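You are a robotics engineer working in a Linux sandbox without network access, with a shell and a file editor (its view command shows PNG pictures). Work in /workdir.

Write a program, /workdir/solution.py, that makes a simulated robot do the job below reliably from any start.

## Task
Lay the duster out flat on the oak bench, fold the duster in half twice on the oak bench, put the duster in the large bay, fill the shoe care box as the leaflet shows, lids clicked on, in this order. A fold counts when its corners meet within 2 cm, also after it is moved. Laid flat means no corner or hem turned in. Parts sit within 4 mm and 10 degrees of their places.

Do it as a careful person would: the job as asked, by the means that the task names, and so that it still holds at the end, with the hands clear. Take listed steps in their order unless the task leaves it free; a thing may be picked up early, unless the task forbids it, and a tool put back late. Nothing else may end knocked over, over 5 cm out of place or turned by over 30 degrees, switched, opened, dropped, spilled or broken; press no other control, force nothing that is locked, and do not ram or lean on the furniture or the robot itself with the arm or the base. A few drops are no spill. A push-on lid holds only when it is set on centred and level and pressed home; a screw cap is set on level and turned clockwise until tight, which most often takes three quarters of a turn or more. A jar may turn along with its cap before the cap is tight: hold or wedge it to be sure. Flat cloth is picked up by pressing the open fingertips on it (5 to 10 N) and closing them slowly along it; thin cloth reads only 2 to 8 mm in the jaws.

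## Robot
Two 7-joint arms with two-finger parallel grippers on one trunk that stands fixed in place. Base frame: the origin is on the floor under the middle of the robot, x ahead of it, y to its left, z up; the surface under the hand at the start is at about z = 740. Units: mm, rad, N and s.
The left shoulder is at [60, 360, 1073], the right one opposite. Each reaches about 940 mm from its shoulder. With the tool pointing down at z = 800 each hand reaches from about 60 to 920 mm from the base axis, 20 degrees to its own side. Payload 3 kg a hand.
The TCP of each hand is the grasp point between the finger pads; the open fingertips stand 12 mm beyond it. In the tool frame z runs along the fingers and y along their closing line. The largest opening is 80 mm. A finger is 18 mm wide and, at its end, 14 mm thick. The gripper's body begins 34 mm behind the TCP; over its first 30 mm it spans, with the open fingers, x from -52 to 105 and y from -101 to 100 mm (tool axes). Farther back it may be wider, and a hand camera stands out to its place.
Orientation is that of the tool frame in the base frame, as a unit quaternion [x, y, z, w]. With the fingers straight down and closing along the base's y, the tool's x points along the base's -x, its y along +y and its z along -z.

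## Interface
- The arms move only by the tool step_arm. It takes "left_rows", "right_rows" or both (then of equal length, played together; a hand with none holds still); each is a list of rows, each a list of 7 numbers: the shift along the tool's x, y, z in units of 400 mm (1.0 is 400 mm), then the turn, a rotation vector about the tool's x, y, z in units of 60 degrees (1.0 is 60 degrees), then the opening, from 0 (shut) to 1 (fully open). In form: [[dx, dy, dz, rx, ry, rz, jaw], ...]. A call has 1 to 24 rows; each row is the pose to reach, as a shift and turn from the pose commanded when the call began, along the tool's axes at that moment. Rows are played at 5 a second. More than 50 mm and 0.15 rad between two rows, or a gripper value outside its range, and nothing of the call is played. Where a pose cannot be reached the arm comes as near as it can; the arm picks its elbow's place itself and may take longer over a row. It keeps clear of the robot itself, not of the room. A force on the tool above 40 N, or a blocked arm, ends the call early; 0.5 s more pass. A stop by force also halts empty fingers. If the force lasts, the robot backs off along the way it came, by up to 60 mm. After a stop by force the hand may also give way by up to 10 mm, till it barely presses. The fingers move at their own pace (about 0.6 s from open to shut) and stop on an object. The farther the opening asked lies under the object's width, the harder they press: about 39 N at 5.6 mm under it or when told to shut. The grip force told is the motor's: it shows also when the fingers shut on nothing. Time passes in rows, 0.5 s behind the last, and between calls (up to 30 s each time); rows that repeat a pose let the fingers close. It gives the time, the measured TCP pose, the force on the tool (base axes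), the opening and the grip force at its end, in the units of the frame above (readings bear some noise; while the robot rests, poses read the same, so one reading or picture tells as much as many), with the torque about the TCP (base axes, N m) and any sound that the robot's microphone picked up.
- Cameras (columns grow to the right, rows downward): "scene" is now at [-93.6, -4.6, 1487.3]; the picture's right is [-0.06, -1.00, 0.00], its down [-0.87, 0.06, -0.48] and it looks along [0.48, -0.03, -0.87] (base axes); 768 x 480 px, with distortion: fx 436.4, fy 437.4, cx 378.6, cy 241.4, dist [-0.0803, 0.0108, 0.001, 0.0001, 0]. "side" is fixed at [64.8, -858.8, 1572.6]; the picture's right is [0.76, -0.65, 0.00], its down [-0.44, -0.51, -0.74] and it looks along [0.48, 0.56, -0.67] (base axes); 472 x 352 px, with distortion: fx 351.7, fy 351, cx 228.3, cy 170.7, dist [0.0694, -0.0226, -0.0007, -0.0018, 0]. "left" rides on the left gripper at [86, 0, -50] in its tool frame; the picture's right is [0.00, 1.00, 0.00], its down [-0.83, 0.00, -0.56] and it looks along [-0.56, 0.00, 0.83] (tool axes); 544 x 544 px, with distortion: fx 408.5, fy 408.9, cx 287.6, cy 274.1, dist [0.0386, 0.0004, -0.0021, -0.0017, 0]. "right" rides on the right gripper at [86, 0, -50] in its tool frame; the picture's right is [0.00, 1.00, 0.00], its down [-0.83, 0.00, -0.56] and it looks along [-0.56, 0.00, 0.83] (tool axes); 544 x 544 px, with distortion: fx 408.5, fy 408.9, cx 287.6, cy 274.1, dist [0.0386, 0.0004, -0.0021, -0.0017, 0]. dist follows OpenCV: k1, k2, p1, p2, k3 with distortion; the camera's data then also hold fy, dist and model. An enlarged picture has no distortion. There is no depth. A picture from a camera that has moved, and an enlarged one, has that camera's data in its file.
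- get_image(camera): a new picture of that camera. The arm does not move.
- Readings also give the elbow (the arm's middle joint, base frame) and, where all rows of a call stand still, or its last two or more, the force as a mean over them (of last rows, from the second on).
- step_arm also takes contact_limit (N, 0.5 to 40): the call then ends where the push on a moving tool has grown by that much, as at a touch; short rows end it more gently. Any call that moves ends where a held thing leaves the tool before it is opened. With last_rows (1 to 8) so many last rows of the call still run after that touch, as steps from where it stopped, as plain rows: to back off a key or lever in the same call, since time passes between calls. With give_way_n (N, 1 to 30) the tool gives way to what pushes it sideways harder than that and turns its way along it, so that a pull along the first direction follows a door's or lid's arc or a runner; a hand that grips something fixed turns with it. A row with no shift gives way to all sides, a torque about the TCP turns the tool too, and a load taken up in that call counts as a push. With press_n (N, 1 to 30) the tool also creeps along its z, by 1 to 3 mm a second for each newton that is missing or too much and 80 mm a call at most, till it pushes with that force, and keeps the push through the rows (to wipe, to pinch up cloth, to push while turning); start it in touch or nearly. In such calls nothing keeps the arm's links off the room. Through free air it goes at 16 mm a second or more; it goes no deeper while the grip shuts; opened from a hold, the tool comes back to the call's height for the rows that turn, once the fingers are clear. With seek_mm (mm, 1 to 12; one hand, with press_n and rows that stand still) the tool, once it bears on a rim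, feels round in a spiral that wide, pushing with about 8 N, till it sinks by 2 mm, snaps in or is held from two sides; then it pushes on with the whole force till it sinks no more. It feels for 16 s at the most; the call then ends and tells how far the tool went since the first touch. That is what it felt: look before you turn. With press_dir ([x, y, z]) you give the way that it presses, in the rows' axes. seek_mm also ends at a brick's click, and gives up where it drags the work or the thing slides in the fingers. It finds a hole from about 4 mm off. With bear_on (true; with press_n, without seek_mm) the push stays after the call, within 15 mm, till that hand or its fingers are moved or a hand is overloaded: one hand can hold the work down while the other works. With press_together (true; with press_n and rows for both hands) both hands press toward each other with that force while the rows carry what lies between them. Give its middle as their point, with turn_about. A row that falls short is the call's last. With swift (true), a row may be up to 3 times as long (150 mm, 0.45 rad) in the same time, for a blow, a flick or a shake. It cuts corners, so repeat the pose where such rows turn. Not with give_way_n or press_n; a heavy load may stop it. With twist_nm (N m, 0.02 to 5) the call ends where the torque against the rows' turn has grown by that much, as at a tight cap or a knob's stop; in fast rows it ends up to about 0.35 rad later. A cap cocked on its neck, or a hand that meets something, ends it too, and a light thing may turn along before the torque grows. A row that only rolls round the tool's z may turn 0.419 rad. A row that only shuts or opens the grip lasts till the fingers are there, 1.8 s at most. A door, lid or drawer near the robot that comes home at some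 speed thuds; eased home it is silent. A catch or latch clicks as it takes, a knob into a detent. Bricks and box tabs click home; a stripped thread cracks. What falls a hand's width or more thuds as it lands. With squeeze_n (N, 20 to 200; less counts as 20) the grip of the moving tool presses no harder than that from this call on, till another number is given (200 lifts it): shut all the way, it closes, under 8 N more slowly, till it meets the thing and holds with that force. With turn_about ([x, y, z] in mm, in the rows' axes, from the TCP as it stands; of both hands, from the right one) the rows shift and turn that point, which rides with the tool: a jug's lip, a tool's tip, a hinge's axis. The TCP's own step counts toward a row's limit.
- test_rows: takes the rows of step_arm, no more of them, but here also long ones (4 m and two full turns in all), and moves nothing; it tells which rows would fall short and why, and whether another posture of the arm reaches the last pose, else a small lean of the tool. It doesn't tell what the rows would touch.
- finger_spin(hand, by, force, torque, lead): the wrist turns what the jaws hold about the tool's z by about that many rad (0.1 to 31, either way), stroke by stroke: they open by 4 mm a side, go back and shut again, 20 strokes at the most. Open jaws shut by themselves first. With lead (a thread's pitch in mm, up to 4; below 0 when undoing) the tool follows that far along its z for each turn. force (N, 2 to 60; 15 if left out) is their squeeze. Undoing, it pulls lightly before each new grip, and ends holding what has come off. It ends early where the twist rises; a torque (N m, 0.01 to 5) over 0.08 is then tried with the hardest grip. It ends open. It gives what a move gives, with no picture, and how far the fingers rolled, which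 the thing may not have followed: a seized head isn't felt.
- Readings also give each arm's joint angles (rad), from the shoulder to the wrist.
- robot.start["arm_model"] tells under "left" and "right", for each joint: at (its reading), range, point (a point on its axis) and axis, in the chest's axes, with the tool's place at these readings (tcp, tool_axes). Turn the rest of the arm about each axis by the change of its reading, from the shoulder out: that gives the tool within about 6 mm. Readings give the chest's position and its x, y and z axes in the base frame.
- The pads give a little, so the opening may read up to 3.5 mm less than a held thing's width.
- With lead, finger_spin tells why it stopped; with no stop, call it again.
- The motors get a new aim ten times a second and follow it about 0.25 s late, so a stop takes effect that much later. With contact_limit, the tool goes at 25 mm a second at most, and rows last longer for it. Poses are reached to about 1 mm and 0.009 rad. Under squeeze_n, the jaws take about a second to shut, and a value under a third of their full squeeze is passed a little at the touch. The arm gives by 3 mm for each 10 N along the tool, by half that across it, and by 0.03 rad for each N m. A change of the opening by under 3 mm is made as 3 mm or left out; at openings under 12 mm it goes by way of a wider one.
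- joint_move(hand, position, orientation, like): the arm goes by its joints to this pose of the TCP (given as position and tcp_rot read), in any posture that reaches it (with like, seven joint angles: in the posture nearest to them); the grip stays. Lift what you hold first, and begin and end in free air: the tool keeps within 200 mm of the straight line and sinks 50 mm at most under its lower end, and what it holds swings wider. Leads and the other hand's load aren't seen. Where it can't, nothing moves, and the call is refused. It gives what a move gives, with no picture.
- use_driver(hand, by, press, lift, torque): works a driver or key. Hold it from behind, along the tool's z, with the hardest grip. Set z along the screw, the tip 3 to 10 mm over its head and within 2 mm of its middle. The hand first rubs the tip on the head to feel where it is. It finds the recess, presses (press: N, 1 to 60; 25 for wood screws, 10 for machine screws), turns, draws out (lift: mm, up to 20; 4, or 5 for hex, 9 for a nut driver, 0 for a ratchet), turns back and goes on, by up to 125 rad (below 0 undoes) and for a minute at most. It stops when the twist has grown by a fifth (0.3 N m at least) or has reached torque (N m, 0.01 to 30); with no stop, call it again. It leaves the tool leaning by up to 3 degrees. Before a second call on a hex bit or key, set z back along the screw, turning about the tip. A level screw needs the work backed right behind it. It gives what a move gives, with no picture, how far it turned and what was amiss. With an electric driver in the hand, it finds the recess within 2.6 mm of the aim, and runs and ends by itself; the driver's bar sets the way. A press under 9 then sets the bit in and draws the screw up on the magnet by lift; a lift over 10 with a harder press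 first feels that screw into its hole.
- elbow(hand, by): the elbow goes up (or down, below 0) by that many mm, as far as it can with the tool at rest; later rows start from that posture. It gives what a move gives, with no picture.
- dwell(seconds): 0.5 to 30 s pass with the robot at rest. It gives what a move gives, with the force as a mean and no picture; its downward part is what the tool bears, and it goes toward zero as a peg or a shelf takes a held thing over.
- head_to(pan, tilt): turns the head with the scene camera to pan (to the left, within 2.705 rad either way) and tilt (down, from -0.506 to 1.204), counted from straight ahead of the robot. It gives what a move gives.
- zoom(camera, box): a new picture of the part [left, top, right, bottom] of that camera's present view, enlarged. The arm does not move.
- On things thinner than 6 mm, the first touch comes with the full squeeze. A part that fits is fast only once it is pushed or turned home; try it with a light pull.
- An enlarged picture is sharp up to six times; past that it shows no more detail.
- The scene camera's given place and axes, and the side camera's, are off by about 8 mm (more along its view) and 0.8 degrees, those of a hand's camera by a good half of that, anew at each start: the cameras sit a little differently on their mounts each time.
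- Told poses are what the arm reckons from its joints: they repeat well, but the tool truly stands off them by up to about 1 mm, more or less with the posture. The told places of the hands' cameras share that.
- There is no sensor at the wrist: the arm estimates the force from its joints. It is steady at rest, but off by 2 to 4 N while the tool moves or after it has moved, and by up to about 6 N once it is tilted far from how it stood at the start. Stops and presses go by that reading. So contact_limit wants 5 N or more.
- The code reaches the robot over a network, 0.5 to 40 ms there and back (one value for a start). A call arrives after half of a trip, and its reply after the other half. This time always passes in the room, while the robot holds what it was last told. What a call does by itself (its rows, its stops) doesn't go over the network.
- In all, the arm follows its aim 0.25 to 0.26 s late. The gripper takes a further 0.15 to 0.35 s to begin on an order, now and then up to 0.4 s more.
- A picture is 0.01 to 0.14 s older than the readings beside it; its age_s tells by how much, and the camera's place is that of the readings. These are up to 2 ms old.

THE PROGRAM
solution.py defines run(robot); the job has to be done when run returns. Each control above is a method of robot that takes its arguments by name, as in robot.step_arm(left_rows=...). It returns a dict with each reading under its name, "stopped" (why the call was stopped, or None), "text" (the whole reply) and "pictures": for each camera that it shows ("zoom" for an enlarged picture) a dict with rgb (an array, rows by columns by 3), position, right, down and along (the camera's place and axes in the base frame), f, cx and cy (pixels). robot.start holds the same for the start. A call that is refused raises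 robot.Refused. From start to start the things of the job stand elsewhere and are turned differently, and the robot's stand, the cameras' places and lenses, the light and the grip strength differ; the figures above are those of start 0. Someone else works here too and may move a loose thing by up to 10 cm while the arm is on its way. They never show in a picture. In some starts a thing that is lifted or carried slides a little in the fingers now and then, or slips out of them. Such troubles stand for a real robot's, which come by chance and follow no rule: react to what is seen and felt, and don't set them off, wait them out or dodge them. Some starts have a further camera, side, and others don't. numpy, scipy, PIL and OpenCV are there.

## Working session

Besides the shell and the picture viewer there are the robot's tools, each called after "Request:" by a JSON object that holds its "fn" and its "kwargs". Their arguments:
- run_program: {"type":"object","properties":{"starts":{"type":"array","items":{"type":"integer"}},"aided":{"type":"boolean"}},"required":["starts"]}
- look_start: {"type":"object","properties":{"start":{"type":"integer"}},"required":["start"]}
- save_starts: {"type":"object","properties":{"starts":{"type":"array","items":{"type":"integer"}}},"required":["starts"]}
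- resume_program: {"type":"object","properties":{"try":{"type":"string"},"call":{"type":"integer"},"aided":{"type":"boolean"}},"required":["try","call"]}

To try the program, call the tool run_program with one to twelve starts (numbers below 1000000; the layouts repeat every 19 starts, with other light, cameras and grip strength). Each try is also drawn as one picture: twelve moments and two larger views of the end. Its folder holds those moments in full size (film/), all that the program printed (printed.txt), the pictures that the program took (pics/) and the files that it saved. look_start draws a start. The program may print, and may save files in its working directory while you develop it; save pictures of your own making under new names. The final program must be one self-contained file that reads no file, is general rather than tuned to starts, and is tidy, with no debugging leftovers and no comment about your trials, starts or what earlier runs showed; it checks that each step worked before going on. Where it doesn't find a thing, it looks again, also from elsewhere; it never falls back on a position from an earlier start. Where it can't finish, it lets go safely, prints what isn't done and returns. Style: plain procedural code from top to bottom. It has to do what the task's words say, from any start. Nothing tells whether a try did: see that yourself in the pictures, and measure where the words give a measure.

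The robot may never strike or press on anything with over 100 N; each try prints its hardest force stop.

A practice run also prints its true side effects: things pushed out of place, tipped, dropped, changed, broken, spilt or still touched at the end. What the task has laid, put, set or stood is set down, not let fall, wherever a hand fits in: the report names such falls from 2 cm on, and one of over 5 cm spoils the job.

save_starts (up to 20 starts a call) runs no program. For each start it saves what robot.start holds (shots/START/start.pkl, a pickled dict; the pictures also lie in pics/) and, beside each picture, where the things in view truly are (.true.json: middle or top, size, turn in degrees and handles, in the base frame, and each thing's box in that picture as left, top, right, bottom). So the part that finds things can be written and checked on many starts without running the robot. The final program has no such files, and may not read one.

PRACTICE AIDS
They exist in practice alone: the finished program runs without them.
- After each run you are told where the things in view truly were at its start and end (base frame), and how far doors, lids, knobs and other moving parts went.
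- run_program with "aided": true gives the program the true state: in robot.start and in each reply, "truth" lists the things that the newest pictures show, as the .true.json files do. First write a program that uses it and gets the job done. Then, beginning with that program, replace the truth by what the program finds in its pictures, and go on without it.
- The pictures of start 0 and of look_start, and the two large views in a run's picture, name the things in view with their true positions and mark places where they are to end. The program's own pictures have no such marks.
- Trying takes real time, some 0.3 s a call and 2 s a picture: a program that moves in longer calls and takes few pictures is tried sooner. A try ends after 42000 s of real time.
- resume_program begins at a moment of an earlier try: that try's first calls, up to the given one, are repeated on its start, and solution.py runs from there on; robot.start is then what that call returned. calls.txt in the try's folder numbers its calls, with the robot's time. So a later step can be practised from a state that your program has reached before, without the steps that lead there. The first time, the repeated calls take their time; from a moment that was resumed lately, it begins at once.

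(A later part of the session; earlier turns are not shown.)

View /workdir/tmp/m.png

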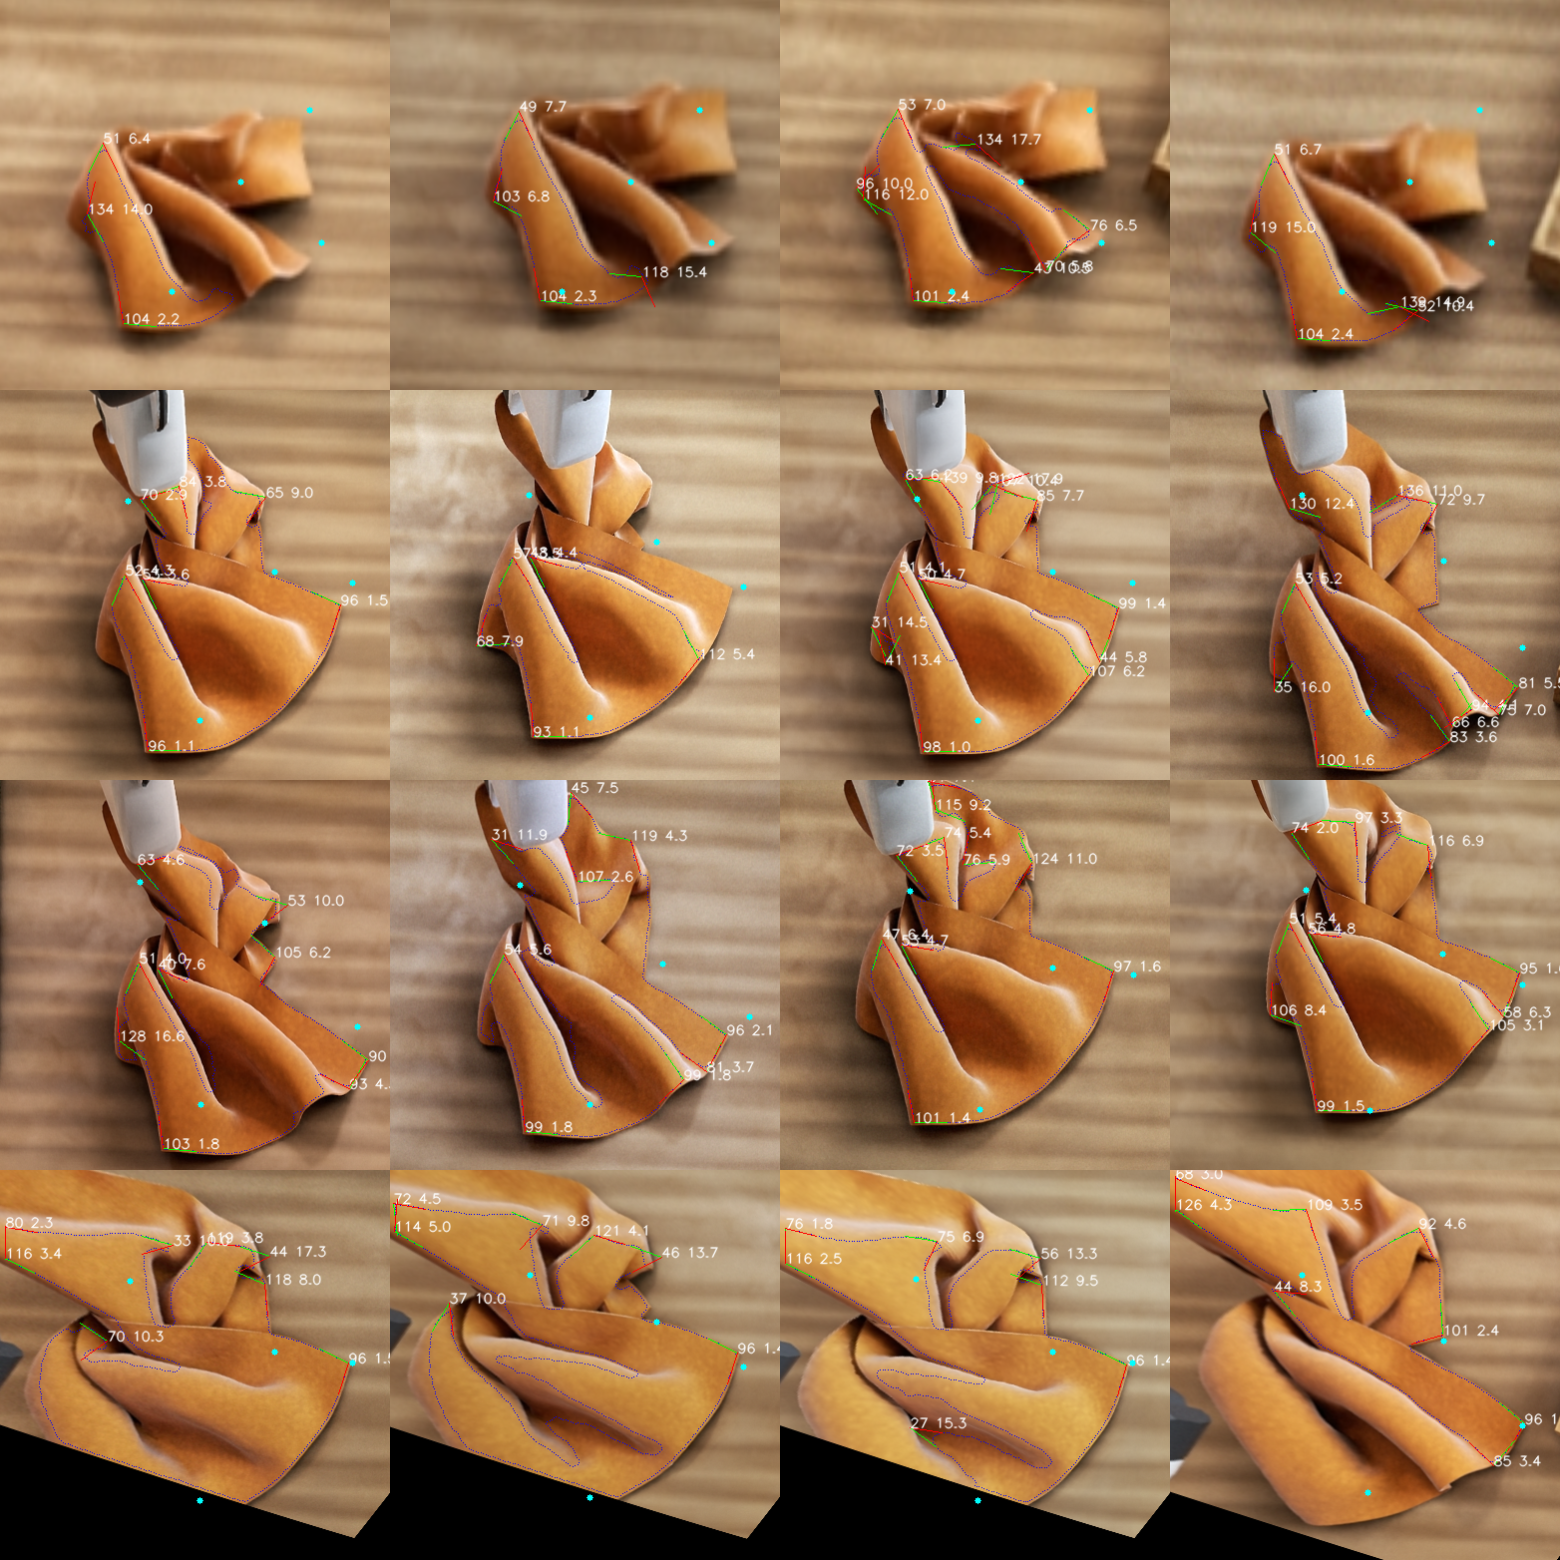

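```bash
cd /workdir && ls src dev tmp | head -100 && wc -l src/*.py && cat src/a_core.py src/b_see.py
```

```text
dev:
base.py
build.sh
cl.py
cl2.py
e1.py
e10.py
e2.py
e3.py
e4.py
e5.py
e6.py
e7.py
e8.py
e9.py
hook.py
lg.sh
lib.py
mock.py
mont.py
off.py
q.py
queue.json
see.py
stages.py
sum.py
x1.py
x10.py
x11.py
x12.py
x13.py
x14.py
x2.py
x3.py
x4.py
x5.py
x6.py
x7.py
x8.py
x9.py
xc.py
xs.py
xt.py
xu.py

src:
a_core.py
b_see.py
c_find.py
d_outline.py
e_parts.py

tmp:
a.png
b.png
box1.png
box2.png
c.png
geo.py
geo2.py
log.txt
m.png
m.py
m2.png
scenes0.png
scenes1.png
scenes2.png
scenes3.png
scenes4.png
t1.py
t10.py
t2.py
t3.py
t4.py
t5.py
t6.py
t7.py
t8.py
t9.py
v.py
  176 src/a_core.py
  132 src/b_see.py
  207 src/c_find.py
   51 src/d_outline.py
  130 src/e_parts.py
  696 total
"""Folds the duster, lays it in the shoe care box and fills the box as its leaflet shows.

Lengths are in mm in the robot's base frame, angles in degrees. A thing's pose is (x, y, z, yaw).
A hand's heading is the way it faces: its camera is behind, and its fingers close across that way.
"""
from types import SimpleNamespace

import cv2
import numpy as np
from scipy import ndimage
from scipy.optimize import least_squares
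from scipy.spatial.transform import Rotation as Rot

BENCH = 740.0
HANDS = ('left', 'right')
SIDE = {'left': 1, 'right': -1}
SHOULDER = {'left': np.array([60.0, 360.0, 1073.0]), 'right': np.array([60.0, -360.0, 1073.0])}
DOWN = Rot.from_quat([0, 1, 0, 0])
UP = np.array([0.0, 0.0, 1.0])
COLOURS = ('black', 'brown', 'cream')

now = SimpleNamespace()  # the robot, its last readings and what has been found so far


class Stuck(Exception):
    """A step that could not be done."""


# ---------------------------------------------------------------- geometry

def unit(degrees):
    return np.array([np.cos(np.radians(degrees)), np.sin(np.radians(degrees)), 0.0])


def bearing(v):
    return float(np.degrees(np.arctan2(v[1], v[0])))


def wrap(degrees, centre=0.0, span=360.0):
    return (degrees - centre + span / 2) % span - span / 2 + centre


def at(p, z):
    return np.array([p[0], p[1], z], float)


def apart(p, q):
    """Distance as seen from above."""
    return float(np.hypot(p[0] - q[0], p[1] - q[1]))


def facing(heading, pitch=0.0):
    """Tool pointing down; a positive pitch swings the fingers forward."""
    return Rot.from_euler('ZY', [heading, -pitch], degrees=True) * DOWN


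def placed(points, poses, shift=1):
    """Points of a thing's own frame in the base frame, for one pose or many."""
    poses = np.asarray(poses, float)[..., None, :]
    c, s = np.cos(np.radians(poses[..., 3])), np.sin(np.radians(poses[..., 3]))
    x, y, z = np.atleast_2d(np.asarray(points, float)).T
    return np.stack([c * x - s * y, s * x + c * y, z + 0 * c], -1) + shift * poses[..., :3]


def grid(pose, reach, steps):
    axes = [c + np.arange(-round(r / s), round(r / s) + 1) * s for c, r, s in zip(pose, reach, steps)]
    return np.stack(np.meshgrid(*axes, indexing='ij'), -1)


# ---------------------------------------------------------------- moving

def position(hand):
    return np.array(now.reading[hand + '_position'], float)


def rotation(hand):
    return Rot.from_quat(now.reading[hand + '_tcp_rot'])


def opening(hand):
    return now.reading[hand + '_opening']


def split(hand, turn):
    """A tool's rotation as its lean and its heading, the heading counted within the wrist's range."""
    turn = turn * DOWN.inv()
    x, y, z, w = turn.as_quat()
    heading = np.radians(wrap(np.degrees(2 * np.arctan2(z, w)), -50 * SIDE[hand]))
    return np.r_[(turn * Rot.from_rotvec(-heading * UP)).as_rotvec()[:2], heading]


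def joined(v):
    return Rot.from_rotvec([v[0], v[1], 0]) * Rot.from_rotvec(v[2] * UP) * DOWN


def play(paths, **options):
    """Plays each hand's list of (position, rotation, opening); tells whether all of it was played."""
    for i in range(0, len(next(iter(paths.values()))), 24):
        rows = {}
        for hand, path in paths.items():
            back = rotation(hand).inv()
            rows[hand + '_rows'] = [
                [*(back.apply(p - position(hand)) / 400).tolist(),
                 *((back * turn).as_rotvec() / np.radians(60)).tolist(), float(np.clip(jaw / 80, 0, 1))]
                for p, turn, jaw in path[i:i + 24]]
        now.reading = now.robot.step_arm(**rows, **options)
        whole = not now.reading['stopped'] and 'out of reach' not in now.reading['text']
        for hand, path in paths.items():
            p, turn, jaw = path[i:i + 24][-1]
            now.aim[hand] = (p, turn, jaw) if whole else (position(hand), rotation(hand), jaw)
        if not whole:
            return False
    return True


def go(ways, step=45.0, **options):
    """Takes hands together through waypoints (position, rotation, opening); None keeps what was before."""
    paths = {hand: [] for hand in ways}
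    last = {hand: now.aim[hand] for hand in ways}
    begin = {hand: (position(hand), split(hand, rotation(hand))) for hand in ways}
    for stage in zip(*ways.values()):
        last = {hand: tuple(old if new is None else new for old, new in zip(last[hand], point))
                for hand, point in zip(ways, stage)}
        end = {hand: (np.array(last[hand][0], float), split(hand, last[hand][1])) for hand in ways}
        rows = max(int(max(np.linalg.norm(end[hand][0] - begin[hand][0]) / step,
                           np.linalg.norm(end[hand][1] - begin[hand][1]) / 0.14)) + 1 for hand in ways)
        for hand in ways:
            for t in np.arange(1, rows + 1) / rows:
                p, v = (a + (b - a) * t for a, b in zip(begin[hand], end[hand]))
                paths[hand].append((p, joined(v), last[hand][2]))
        begin = end
    return play(paths, **options)


def move(hand, p=None, turn=None, jaw=None, **options):
    return go({hand: [(p, turn, jaw)]}, **options)


def travel(ways, step=45.0):
    """A move that has to arrive; an arm that falls short tries again in another posture."""
    if go(ways, step):
        return
    if now.reading['stopped']:
        raise Stuck('a move was stopped: ' + str(now.reading['stopped']))
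    for hand, way in ways.items():
        p, turn, jaw = (next((point[i] for point in way[::-1] if point[i] is not None), None) for i in range(3))
        if not move(hand, p, turn, jaw):
            raise Stuck('the %s hand does not get where it should' % hand)


def settle(hand, p=None, turn=None):
    """Brings a hand exactly onto a pose that it is near."""
    for _ in range(3):
        p, turn = (old if new is None else new for old, new in zip(now.aim[hand], (p, turn)))
        if np.linalg.norm(position(hand) - p) < 0.25 and (rotation(hand).inv() * turn).magnitude() < 0.003:
            return
        move(hand, p, turn)


def set_jaws(hand, jaw):
    p, turn = position(hand), rotation(hand)
    return play({hand: [(p, turn, jaw)] * 2}, squeeze_n=60)


def leaned(hand, p, turn):
    """The rotation, tipped as far as the arm needs it very near its shoulder or very far from it."""
    way = at(np.subtract(p, SHOULDER[hand]), 0)
    r = np.linalg.norm(way)
    tip = np.arcsin(np.clip((380 - r) / 210, 0, 0.57)) - np.arcsin(np.clip((r - 770) / 210, 0, 0.5))
    return Rot.from_rotvec(np.cross(UP, way / r) * tip) * turn


def park(*hands):
    """Lifts hands and draws them aside, out of the head camera's view of the bench."""
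    travel({hand: [(at(position(hand), max(position(hand)[2], BENCH + 150)), None, None),
                   ([520, 380 * SIDE[hand], BENCH + 340], facing(0), None)] for hand in hands})


# ---------------------------------------------------------------- pictures and edge models

def aligned(pic, mount):
    """A picture with its camera's place corrected by a shift and a turn along the camera's own axes."""
    axes = np.array([pic['right'], pic['down'], pic['along']], float).T
    return dict(pic, at=pic['position'] + axes @ mount[:3], axes=axes @ Rot.from_rotvec(mount[3:]).as_matrix())


def picture(camera):
    return aligned(now.robot.get_image(camera=camera)['pictures'][camera], now.mount[camera])


def close_up(centre, radius):
    """The head camera's enlarged view of a round patch of the bench."""
    height, width = now.view['rgb'].shape[:2]
    uv = project(now.view, np.vstack([ring(radius, BENCH + z, *centre[:2])[:, :3] for z in (0, 60)]))
    size = np.array([width, height])
    half = size * min(0.5, (np.ptp(uv, axis=0) / size).max() / 2)
    middle = np.clip((uv.min(0) + uv.max(0)) / 2, half, size - half)
    reply = now.robot.zoom(camera='scene', box=np.r_[middle - half, middle + half].tolist())
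    return aligned(reply['pictures']['zoom'], now.mount['scene'])


def project(pic, points):
    c = (np.asarray(points) - pic['at']) @ pic['axes']
    depth = np.maximum(c[..., 2], 1.0)
    x, y = np.clip(c[..., 0] / depth, -1.5, 1.5), np.clip(c[..., 1] / depth, -1.5, 1.5)
    if 'dist' in pic:
        k1, k2, p1, p2, k3 = pic['dist']
        r2 = x * x + y * y
        k = 1 + r2 * (k1 + r2 * (k2 + r2 * k3))
        x, y = x * k + 2 * p1 * x * y + p2 * (r2 + 2 * x * x), y * k + p1 * (r2 + 2 * y * y) + 2 * p2 * x * y
    return np.stack([pic['f'] * x + pic['cx'], pic.get('fy', pic['f']) * y + pic['cy']], -1)


def sample(image, uv):
    uv = np.asarray(uv, np.float32)
    flat = uv.reshape(-1, 2)
    values = cv2.remap(image, np.pad(flat, ((0, -len(flat) % 1024), (0, 0))).reshape(-1, 1024, 2), None,
                       cv2.INTER_LINEAR)
    return values.reshape(-1, *image.shape[2:])[:len(flat)].reshape(uv.shape[:-1] + image.shape[2:])


def tones(rgb):
    """Brightness, redness and yellowness on a log scale."""
    red, green, blue = np.moveaxis(np.log(rgb.astype(np.float32) + 8), -1, 0)
    return np.stack([green, red - green, green - blue], -1)


def tones_at(pic, points):
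    """The tones at points in the room, counted from those of the oak in the same picture."""
    if 'oak' not in pic:
        t = tones(pic['rgb'][::3, ::3]).reshape(-1, 3)
        oak = ((t > [4.2, 0.02, 0.08]) & (t < [5.5, 0.36, 0.42])).all(1)
        pic['oak'] = np.median(t[oak] if oak.any() else t, axis=0)
    return tones(sample(pic['rgb'], project(pic, points))) - pic['oak']


def plane(x0, x1, y0, y1, z, step):
    """Points of a level plane, in rows of equal x."""
    return np.stack(np.meshgrid(np.arange(x0, x1, step), np.arange(y0, y1, step), [z], indexing='ij'), -1)[:, :, 0]


def in_view(pic, points, margin=0):
    uv = project(pic, points)
    return ((uv >= margin) & (uv < np.array(pic['rgb'].shape[1::-1]) - 1 - margin)).all(-1)


def pixels_per_mm(pic, p):
    return pic['f'] / np.linalg.norm(np.asarray(p)[:3] - pic['at'])


def edge_field(pic, blur):
    """Squared colour gradients of a picture: their mean over all directions, and how they vary with it."""
    blur = round(blur, 1)
    if blur not in pic:
        image = cv2.GaussianBlur(np.log(pic['rgb'].astype(np.float32) + 25), (0, 0), blur)
        gx, gy = (cv2.Sobel(image, -1, i, 1 - i, ksize=1) * blur for i in (1, 0))
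        pic[blur] = np.dstack([v.mean(2) / 2 for v in (gx * gx + gy * gy, gx * gx - gy * gy, 2 * gx * gy)])
    return pic[blur]


def ring(radius, z, x=0.0, y=0.0, n=32):
    """A model's round edge: rows of a point and the edge's direction there."""
    a = np.arange(n) * 2 * np.pi / n
    return np.stack([x + radius * np.cos(a), y + radius * np.sin(a), z + 0 * a, -np.sin(a), np.cos(a), 0 * a], 1)


def stroke(p, q, n):
    """A model's straight edge."""
    p, way = np.array(p, float), np.subtract(q, p)
    return np.array([[*(p + way * (i + 0.5) / n), *(way / np.linalg.norm(way))] for i in range(n)])


def frame(x0, x1, y0, y1, z, n):
    corners = [(x0, y0, z), (x1, y0, z), (x1, y1, z), (x0, y1, z)]
    return np.vstack([stroke(corners[i - 1], corners[i], n) for i in range(4)])


def edge_strength(pic, model, poses, blur):
    """The picture's gradient across and along the model's edges, at each point and for each pose."""
    points = placed(model[:, :3], poses)
    uv = project(pic, points)
    tu, tv = np.moveaxis(project(pic, points + placed(model[:, 3:], poses, 0)) - uv, -1, 0)
    mean, straight, slanted = np.moveaxis(sample(edge_field(pic, blur), uv), -1, 0)
    along = (straight * (tu * tu - tv * tv) + 2 * slanted * tu * tv) / (tu * tu + tv * tv + 1e-9)
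    return np.sqrt(np.maximum(mean - along, 0)), np.sqrt(np.maximum(mean + along, 0))


def agreement(pic, model, poses, blur):
    """For each pose, about the share of the model's edges that the picture shows."""
    flat = np.reshape(poses, (-1, 4))
    scores = []
    for some in np.array_split(flat, len(flat) * len(model) // 100000 + 1):
        across, along = edge_strength(pic, model, some, blur)
        scores.append(((across - along) / (across + along + 0.03)).mean(-1))
    return np.concatenate(scores).reshape(np.shape(poses)[:-1])


def fit(pic, model, pose, reach):
    """The model's best pose within reach of a guess, and its agreement."""
    k = pixels_per_mm(pic, pose)
    steps = np.array([1, 1, 1.5, 57 / np.hypot(model[:, 0], model[:, 1]).max()]) * max(1.0, 1 / k)
    poses = grid(pose, reach, steps).reshape(-1, 4)
    pose = poses[agreement(pic, model, poses, max(1.0, 0.6 * k)).argmax()]
    for _ in range(4):
        poses = grid(pose, steps * np.sign(reach), steps / 2).reshape(-1, 4)
        pose = poses[np.sqrt(edge_strength(pic, model, poses, max(1.0, 0.3 * k))[0]).mean(-1).argmax()]
        steps = steps / 2
    return pose, float(agreement(pic, model, pose, max(1.0, 0.4 * k)))
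```

```bash
cd /workdir && cat src/c_find.py src/d_outline.py
```

```text
# ---------------------------------------------------------------- the things

# The box in its own frame: x runs from the large bay to the trough, z counts from the bench.
WELLS = np.array([[72, y, 16] for y in (66, 0, -66)], float)
HOLES = np.array([[134, y, 36] for y in (83, -83)], float)
TROUGH = np.array([134, 0, 8], float)
BAY = np.array([-62, 0, 8], float)
BOX_FLOOR, TRAY_FLOOR = 8, 5
WELL = ring(26.6, 0)
HOLE = np.vstack([ring(16.8, 0), ring(7.4, 0)])
BOX = np.vstack([WELL + [*p, 0, 0, 0] for p in WELLS] + [HOLE + [*p, 0, 0, 0] for p in HOLES])

# A part's pose is that of the middle of its top. 'width' lies between the fingers, and their tips reach
# 'depth' down from the top.
PARTS = {
    'tin': SimpleNamespace(height=21, width=51, depth=10, edges=np.vstack([ring(23.3, 0), ring(25.1, 0)])),
    'lid': SimpleNamespace(height=10, width=55, depth=8,
                           edges=np.vstack([ring(18.3, 0), ring(21, 0), ring(27.3, 0)])),
    'brush': SimpleNamespace(height=37, width=38, depth=13, edges=np.vstack(
        [stroke((-53, y, -3), (53, y, -3), 20) for y in (-18.5, 18.5)]
        + [stroke((x, -13, -3), (x, 13, -3), 12) for x in (-59, 59)])),
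    'dauber': SimpleNamespace(height=90, width=26, depth=22, edges=np.vstack(
        [ring(13.2, 0)] + [stroke((0, y, -2), (0, y, -10), 4) for y in (-13.3, 13.3)]
        + [stroke((0, y, -21), (0, y, -28), 4) for y in (-13.1, 13.1)]
        + [stroke((0, y, -44), (0, y, -60), 8) for y in (-6.8, 6.8)])),
}


def brush_likeness(pic, poses):
    """How much the picture shows a wooden back over black bristles at each pose."""
    back = tones_at(pic, placed(plane(-48, 49, -8, 9, 0, 16).reshape(-1, 3), poses))
    sides = frame(-50, 50, -13, 13, -29, 5)
    points = placed(sides[:, :3], poses)
    shown = np.maximum((placed(np.cross(sides[:, 3:], UP), poses, 0) * (pic['at'] - points)).sum(-1), 0) ** 2
    black = (shown * (tones_at(pic, points)[..., 0] < -1.2)).sum(-1) / (shown.sum(-1) + 1e-6)
    return black * ((back[..., 0] > -0.9) & (back[..., 1] > -0.08)).mean(-1)


def spot(pic, kind, centre, reach, floor):
    """Likely poses of a kind of part that stands on a floor near a place, best first, with their agreement."""
    part, k = PARTS[kind], pixels_per_mm(pic, centre)
    step = 3.0 if kind == 'brush' else 2.0
    poses = grid([*centre[:2], BENCH + floor + part.height, 0], [reach, reach, 0, 90 * (kind == 'brush')],
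                 [step, step, 1, 6])[:, :, 0]
    if kind == 'dauber':
        poses[..., 3] = np.degrees(np.arctan2(poses[..., 1] - pic['at'][1], poses[..., 0] - pic['at'][0]))
    scores = agreement(pic, part.edges[::2], poses, max(1.0, 0.45 * step * k))
    if kind == 'brush':
        scores *= brush_likeness(pic, poses)
    best = np.argwhere(scores == ndimage.maximum_filter(scores, (5, 5, 5)))
    fits = [fit(pic, part.edges, poses[tuple(i)], (2, 2, 0, 4 * (kind == 'brush')))
            for i in sorted(best, key=lambda i: -scores[tuple(i)])[:12] if scores[tuple(i)] >= 0.6 * scores.max()]
    found = []
    for pose, score in sorted(fits, key=lambda f: -f[1]):
        if all(apart(pose, other) > 0.8 * part.width for other, _ in found):
            found.append((pose, score))
    return found


def spot_box(pic, centre, reach):
    """The box's pose, from its three wells and two holes, and its agreement."""
    blur = max(1.0, pixels_per_mm(pic, centre))
    places = grid([*centre[:2], BENCH, 0], [reach, reach, 0, 0], [2, 2, 1, 1])[:, :, 0, 0]
    maps = [agreement(pic, model, places + [0, 0, marks[0, 2], 0], blur).astype(np.float32)
            for model, marks in ((WELL, WELLS), (HOLE[::2], HOLES))]
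    best = (-np.inf, None)
    for yaw in range(-180, 180, 2):
        total = 0
        for scores, marks in zip(maps, (WELLS, HOLES)):
            for dx, dy, _ in placed(marks - WELLS[1], [0, 0, 0, yaw]) / 2:
                total = total + cv2.warpAffine(scores, np.float32([[1, 0, -dy], [0, 1, -dx]]), scores.shape[::-1])
        if total.max() > best[0]:
            best = (total.max(), np.r_[places.reshape(-1, 4)[total.argmax(), :3] - WELLS[1, 0] * unit(yaw), yaw])
    return fit(pic, BOX, best[1], (5, 5, 0, 2))


def shade(pic, pose, radius):
    """The tones of a round patch of a thing's top."""
    return np.median(tones_at(pic, placed(np.vstack([ring(radius, 0), ring(radius / 2, 0)])[:, :3], pose)), axis=0)


def colour_names(shades):
    """Names for two or three things of one kind, of which one is black, one cream and the third brown."""
    order = list(range(len(shades)))
    names = {order.pop(int(np.argmax([s[1] for s in shades]))): 'brown'} if len(shades) == 3 else {}
    names.update(zip(sorted(order, key=lambda i: shades[i][0]), ('black', 'cream')))
    return [names[i] for i in range(len(shades))]


def largest_patch(mask):
    labels, count = ndimage.label(mask)
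    return labels == 1 + np.bincount(labels.ravel(), minlength=count + 2)[1:].argmax()


def find_tray():
    """Points along the rim of the green tray."""
    points = plane(300, 950, -50, 750, BENCH + 10, 2)
    bright, red, yellow = np.moveaxis(ndimage.median_filter(tones_at(now.view, points), (3, 3, 1)), -1, 0)
    green = largest_patch(ndimage.binary_opening((red < -0.15) & (yellow - red > 0.08) & (bright > -1.2)))
    if green.sum() < 4000:
        raise Stuck('the tray is not in sight')
    (x, y), (a, b), yaw = cv2.minAreaRect(points[green][:, :2].astype(np.float32))
    note('tray', x, y, a, b, yaw)
    return placed(frame(2 - a / 2, a / 2 - 2, 2 - b / 2, b / 2 - 2, 12, 50)[:, :3], [x, y, BENCH, yaw])


def solve_mount(pics, marks, seen, loose):
    """The camera's mount, and the marks' places (trusted to 'loose' mm), that best explain where they were seen."""
    def misses(x):
        moved = marks + x[6:].reshape(-1, 3)
        cameras = [aligned(pic, x[:6]) for pic in pics]
        errors = [(project(cameras[i], moved[j]) - uv) / pixels_per_mm(cameras[i], moved[j]) for i, j, uv in seen]
        return np.r_[np.ravel(errors) / 0.2, x[:3] / 8, x[3:6] / 0.015, (moved - marks).ravel() / np.tile([loose, loose, 0.3], len(marks))]

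    scale = np.r_[1, 1, 1, 0.003, 0.003, 0.003, np.ones(marks.size)]
    result = least_squares(misses, np.zeros(6 + marks.size), loss='soft_l1', x_scale=scale)
    note('mount', result.x[:3], np.degrees(result.x[3:6]) * 10, len(seen), 'err', 20 * np.abs(result.fun[:2 * len(seen)]).mean())
    return result.x[:6], marks + result.x[6:].reshape(-1, 3)


def sightings(pics, marks, models, reach):
    """(picture, mark, pixel) for each round mark that a picture shows near where it is expected."""
    seen = []
    for i, pic in enumerate(pics):
        for j, (mark, model) in enumerate(zip(marks, models)):
            if in_view(pic, model[:, :3] + mark).mean() > 0.8:
                pose, score = fit(pic, model, np.r_[mark, 0], (reach, reach, 0, 0))
                if score > 0.5:
                    seen.append((i, j, project(pic, pose[:3])))
    return seen


def calibrate(hand, pics, marks, models):
    """Sets a hand camera's mount from its views of round marks, and gives the marks' true places."""
    shifts = grid([0, 0, 0, 0], [50, 50, 0, 0], [2, 2, 1, 1]).reshape(-1, 4)
    whole = np.vstack([model[::2] + [*mark, 0, 0, 0] for mark, model in zip(marks, models)])
    marks = marks + shifts[agreement(pics[0], whole, shifts, 2.0).argmax(), :3]
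    for reach in (16, 2):
        seen = sightings([aligned(pic, now.mount[hand]) for pic in pics], marks, models, reach)
        if len({i for i, _, _ in seen}) < 3 or len(seen) < 10:
            raise Stuck('the %s camera does not show enough to be calibrated' % hand)
        now.mount[hand], marks = solve_mount(pics, marks, seen, 10)
    return marks


def find_parts(pic, kind, count, centre):
    found = spot(pic, kind, centre, 190, TRAY_FLOOR)
    note('spot', kind, [int(100 * s) for _, s in found[:count + 1]])
    if len(found) < count or found[count - 1][1] < 0.35:
        raise Stuck('not every %s is in sight' % kind)
    return [pose for pose, _ in found[:count]]


def survey():
    """Calibrates the three cameras on the tins, the lids and the box, and notes where everything stands."""
    park(*HANDS)
    now.reading = now.robot.head_to(pan=0.0, tilt=0.9)
    now.view = picture('scene')
    centre = find_tray().mean(0)
    views = [close_up(centre, 200), close_up([600, -370], 300)]
    rounds = find_parts(views[0], 'tin', 3, centre) + find_parts(views[0], 'lid', 3, centre)
    box, score = spot_box(views[1], [650, -370, BENCH], 260)
    note('box', box, score)
    if score < 0.35:
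        raise Stuck('the box is not in sight')
    marks = {'left': np.array(rounds)[:, :3], 'right': placed(np.vstack([WELLS, HOLES]), box)}
    models = {'left': [PARTS['tin'].edges] * 3 + [PARTS['lid'].edges] * 3, 'right': [WELL] * 3 + [HOLE] * 2}
    rough = np.vstack([marks[hand] for hand in HANDS])

    # Turning each hand about its own upright axis, at two heights, shows where that axis lies in its pictures.
    pics = {hand: [] for hand in HANDS}
    for height, heading in ((270, 0), (270, -75), (145, -75), (145, 0), (145, 75), (270, 75)):
        over = {'left': marks['left'].mean(0), 'right': marks['right'][1]}
        travel({hand: [(at(over[hand], BENCH + height), facing(heading), 80)] for hand in HANDS})
        for hand in HANDS:
            pics[hand].append(picture(hand))
    for hand in HANDS:
        marks[hand] = calibrate(hand, pics[hand], marks[hand], models[hand])
    park(*HANDS)
    seen = [(int(j >= 6), j, project(views[int(j >= 6)], mark)) for j, mark in enumerate(rough)]
    seen[6:] = [(1, 6 + j, uv) for _, j, uv in sightings(views[1:], rough[6:], models['right'], 2)]
    now.mount['scene'], _ = solve_mount(views, np.vstack([marks[hand] for hand in HANDS]), seen, 0.7)

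    now.view = picture('scene')
    now.tray = find_tray()
    shades = {hand: [] for hand in HANDS}
    for hand in HANDS:
        for j, mark in enumerate(marks[hand]):
            looks = [aligned(pic, now.mount[hand]) for pic in pics[hand][:2] + pics[hand][-1:]]
            shades[hand].append(min((shade(pic, np.r_[mark, 0], 14) for pic in looks if in_view(pic, mark, 30)),
                                    key=lambda s: s[0]))
    yaw = bearing(marks['right'][3] - marks['right'][4]) - 90
    now.box = np.r_[at(marks['right'].mean(0) - placed(np.vstack([WELLS, HOLES]), [0, 0, 0, yaw]).mean(0), BENCH), yaw]
    now.wells = dict(zip(colour_names(shades['right'][:3]), WELLS))
    now.holes = dict(zip(colour_names(shades['right'][3:]), HOLES))
    now.parts = {}
    for kind, some in (('tin', slice(0, 3)), ('lid', slice(3, 6))):
        for colour, mark in zip(colour_names(shades['left'][some]), marks['left'][some]):
            now.parts[kind, colour] = np.r_[mark, 0]
    view = close_up(now.tray.mean(0), 200)
    now.parts['brush', 'brown'] = find_parts(view, 'brush', 1, now.tray.mean(0))[0]
    daubers = find_parts(view, 'dauber', 2, now.tray.mean(0))
    for colour, pose in zip(colour_names([shade(view, pose, 9) for pose in daubers]), daubers):
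        now.parts['dauber', colour] = pose
    note('found', now.box, list(now.wells), list(now.holes), {k: v.round(1).tolist() for k, v in now.parts.items()})


# ---------------------------------------------------------------- seeing the duster

def orange(pic, points):
    """How much each point has the duster's colour; oak is as saturated only where it is much darker."""
    return np.where(in_view(pic, points), tones_at(pic, points) @ [0.5, 1.0, 0.3] - 0.22, -1)


def outline(pic, centre, reach, z=2.0):
    """The duster's outline as it shows on a level plane: a point for each mm, anticlockwise."""
    points = plane(centre[0] - reach, centre[0] + reach, centre[1] - reach, centre[1] + reach, BENCH + z, 1)
    score = ndimage.gaussian_filter(orange(pic, points), 0.8)
    disc = cv2.getStructuringElement(cv2.MORPH_ELLIPSE, (7, 7))
    mask = ndimage.binary_fill_holes(ndimage.binary_closing(score > 0, disc))
    core = largest_patch(ndimage.binary_opening(mask, disc, 2))
    mask &= ndimage.binary_dilation(core, disc, 4)
    if core.sum() < 2500:
        return None
    rim = max(cv2.findContours(mask.astype(np.uint8), cv2.RETR_EXTERNAL, cv2.CHAIN_APPROX_NONE)[0], key=len)[:, 0]
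    rim = ndimage.gaussian_filter1d(points[rim[:, 1], rim[:, 0]], 1.0, axis=0, mode='wrap')
    along = np.r_[0, np.cumsum(np.linalg.norm(np.diff(rim, axis=0), axis=1))]
    return np.stack([np.interp(np.arange(along[-1]), along, v) for v in rim.T], 1)


def line_through(points):
    """A point and the direction of the straight line that most of the points follow, in their order."""
    dx, dy, x, y = cv2.fitLine(points[:, :2].astype(np.float32), cv2.DIST_L1, 0, 0.01, 0.001)[:, 0]
    way = np.array([dx, dy, 0.0])
    return np.array([x, y, points[0, 2]]), way * np.sign(way @ (points[-1] - points[0]))


def crossing(a, b):
    (p, u), (q, v) = a, b
    return p + u * np.cross(q - p, v)[2] / np.cross(u, v)[2]


def tips(rim):
    """The outline's corners: place, the bearings of the two hems that leave it, and how far it is from square."""
    ahead, behind = np.roll(rim, -14, 0) - rim, rim - np.roll(rim, 14, 0)
    bend = np.degrees(np.arctan2(np.cross(behind, ahead)[:, 2], (behind * ahead).sum(1)))
    found = []
    for i in np.flatnonzero((bend > 50) & (bend == ndimage.maximum_filter1d(bend, 25, mode='wrap'))):
        sides = [np.take(rim, i + way * np.arange(4, 30), 0, mode='wrap') for way in (1, -1)]
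        lines = [line_through(side) for side in sides]
        angle = wrap(bearing(lines[1][1]) - bearing(lines[0][1]), 180)
        if 25 < angle < 140:
            crooked = sum(np.abs(np.cross(side - p, way)[:, 2]).mean() for side, (p, way) in zip(sides, lines))
            found.append(SimpleNamespace(at=crossing(*lines), hems=[bearing(way) for _, way in lines], angle=angle,
                                         flaw=abs(angle - 90) / 15 + 2 * crooked + apart(crossing(*lines), rim[i]) / 2))
    return found
```

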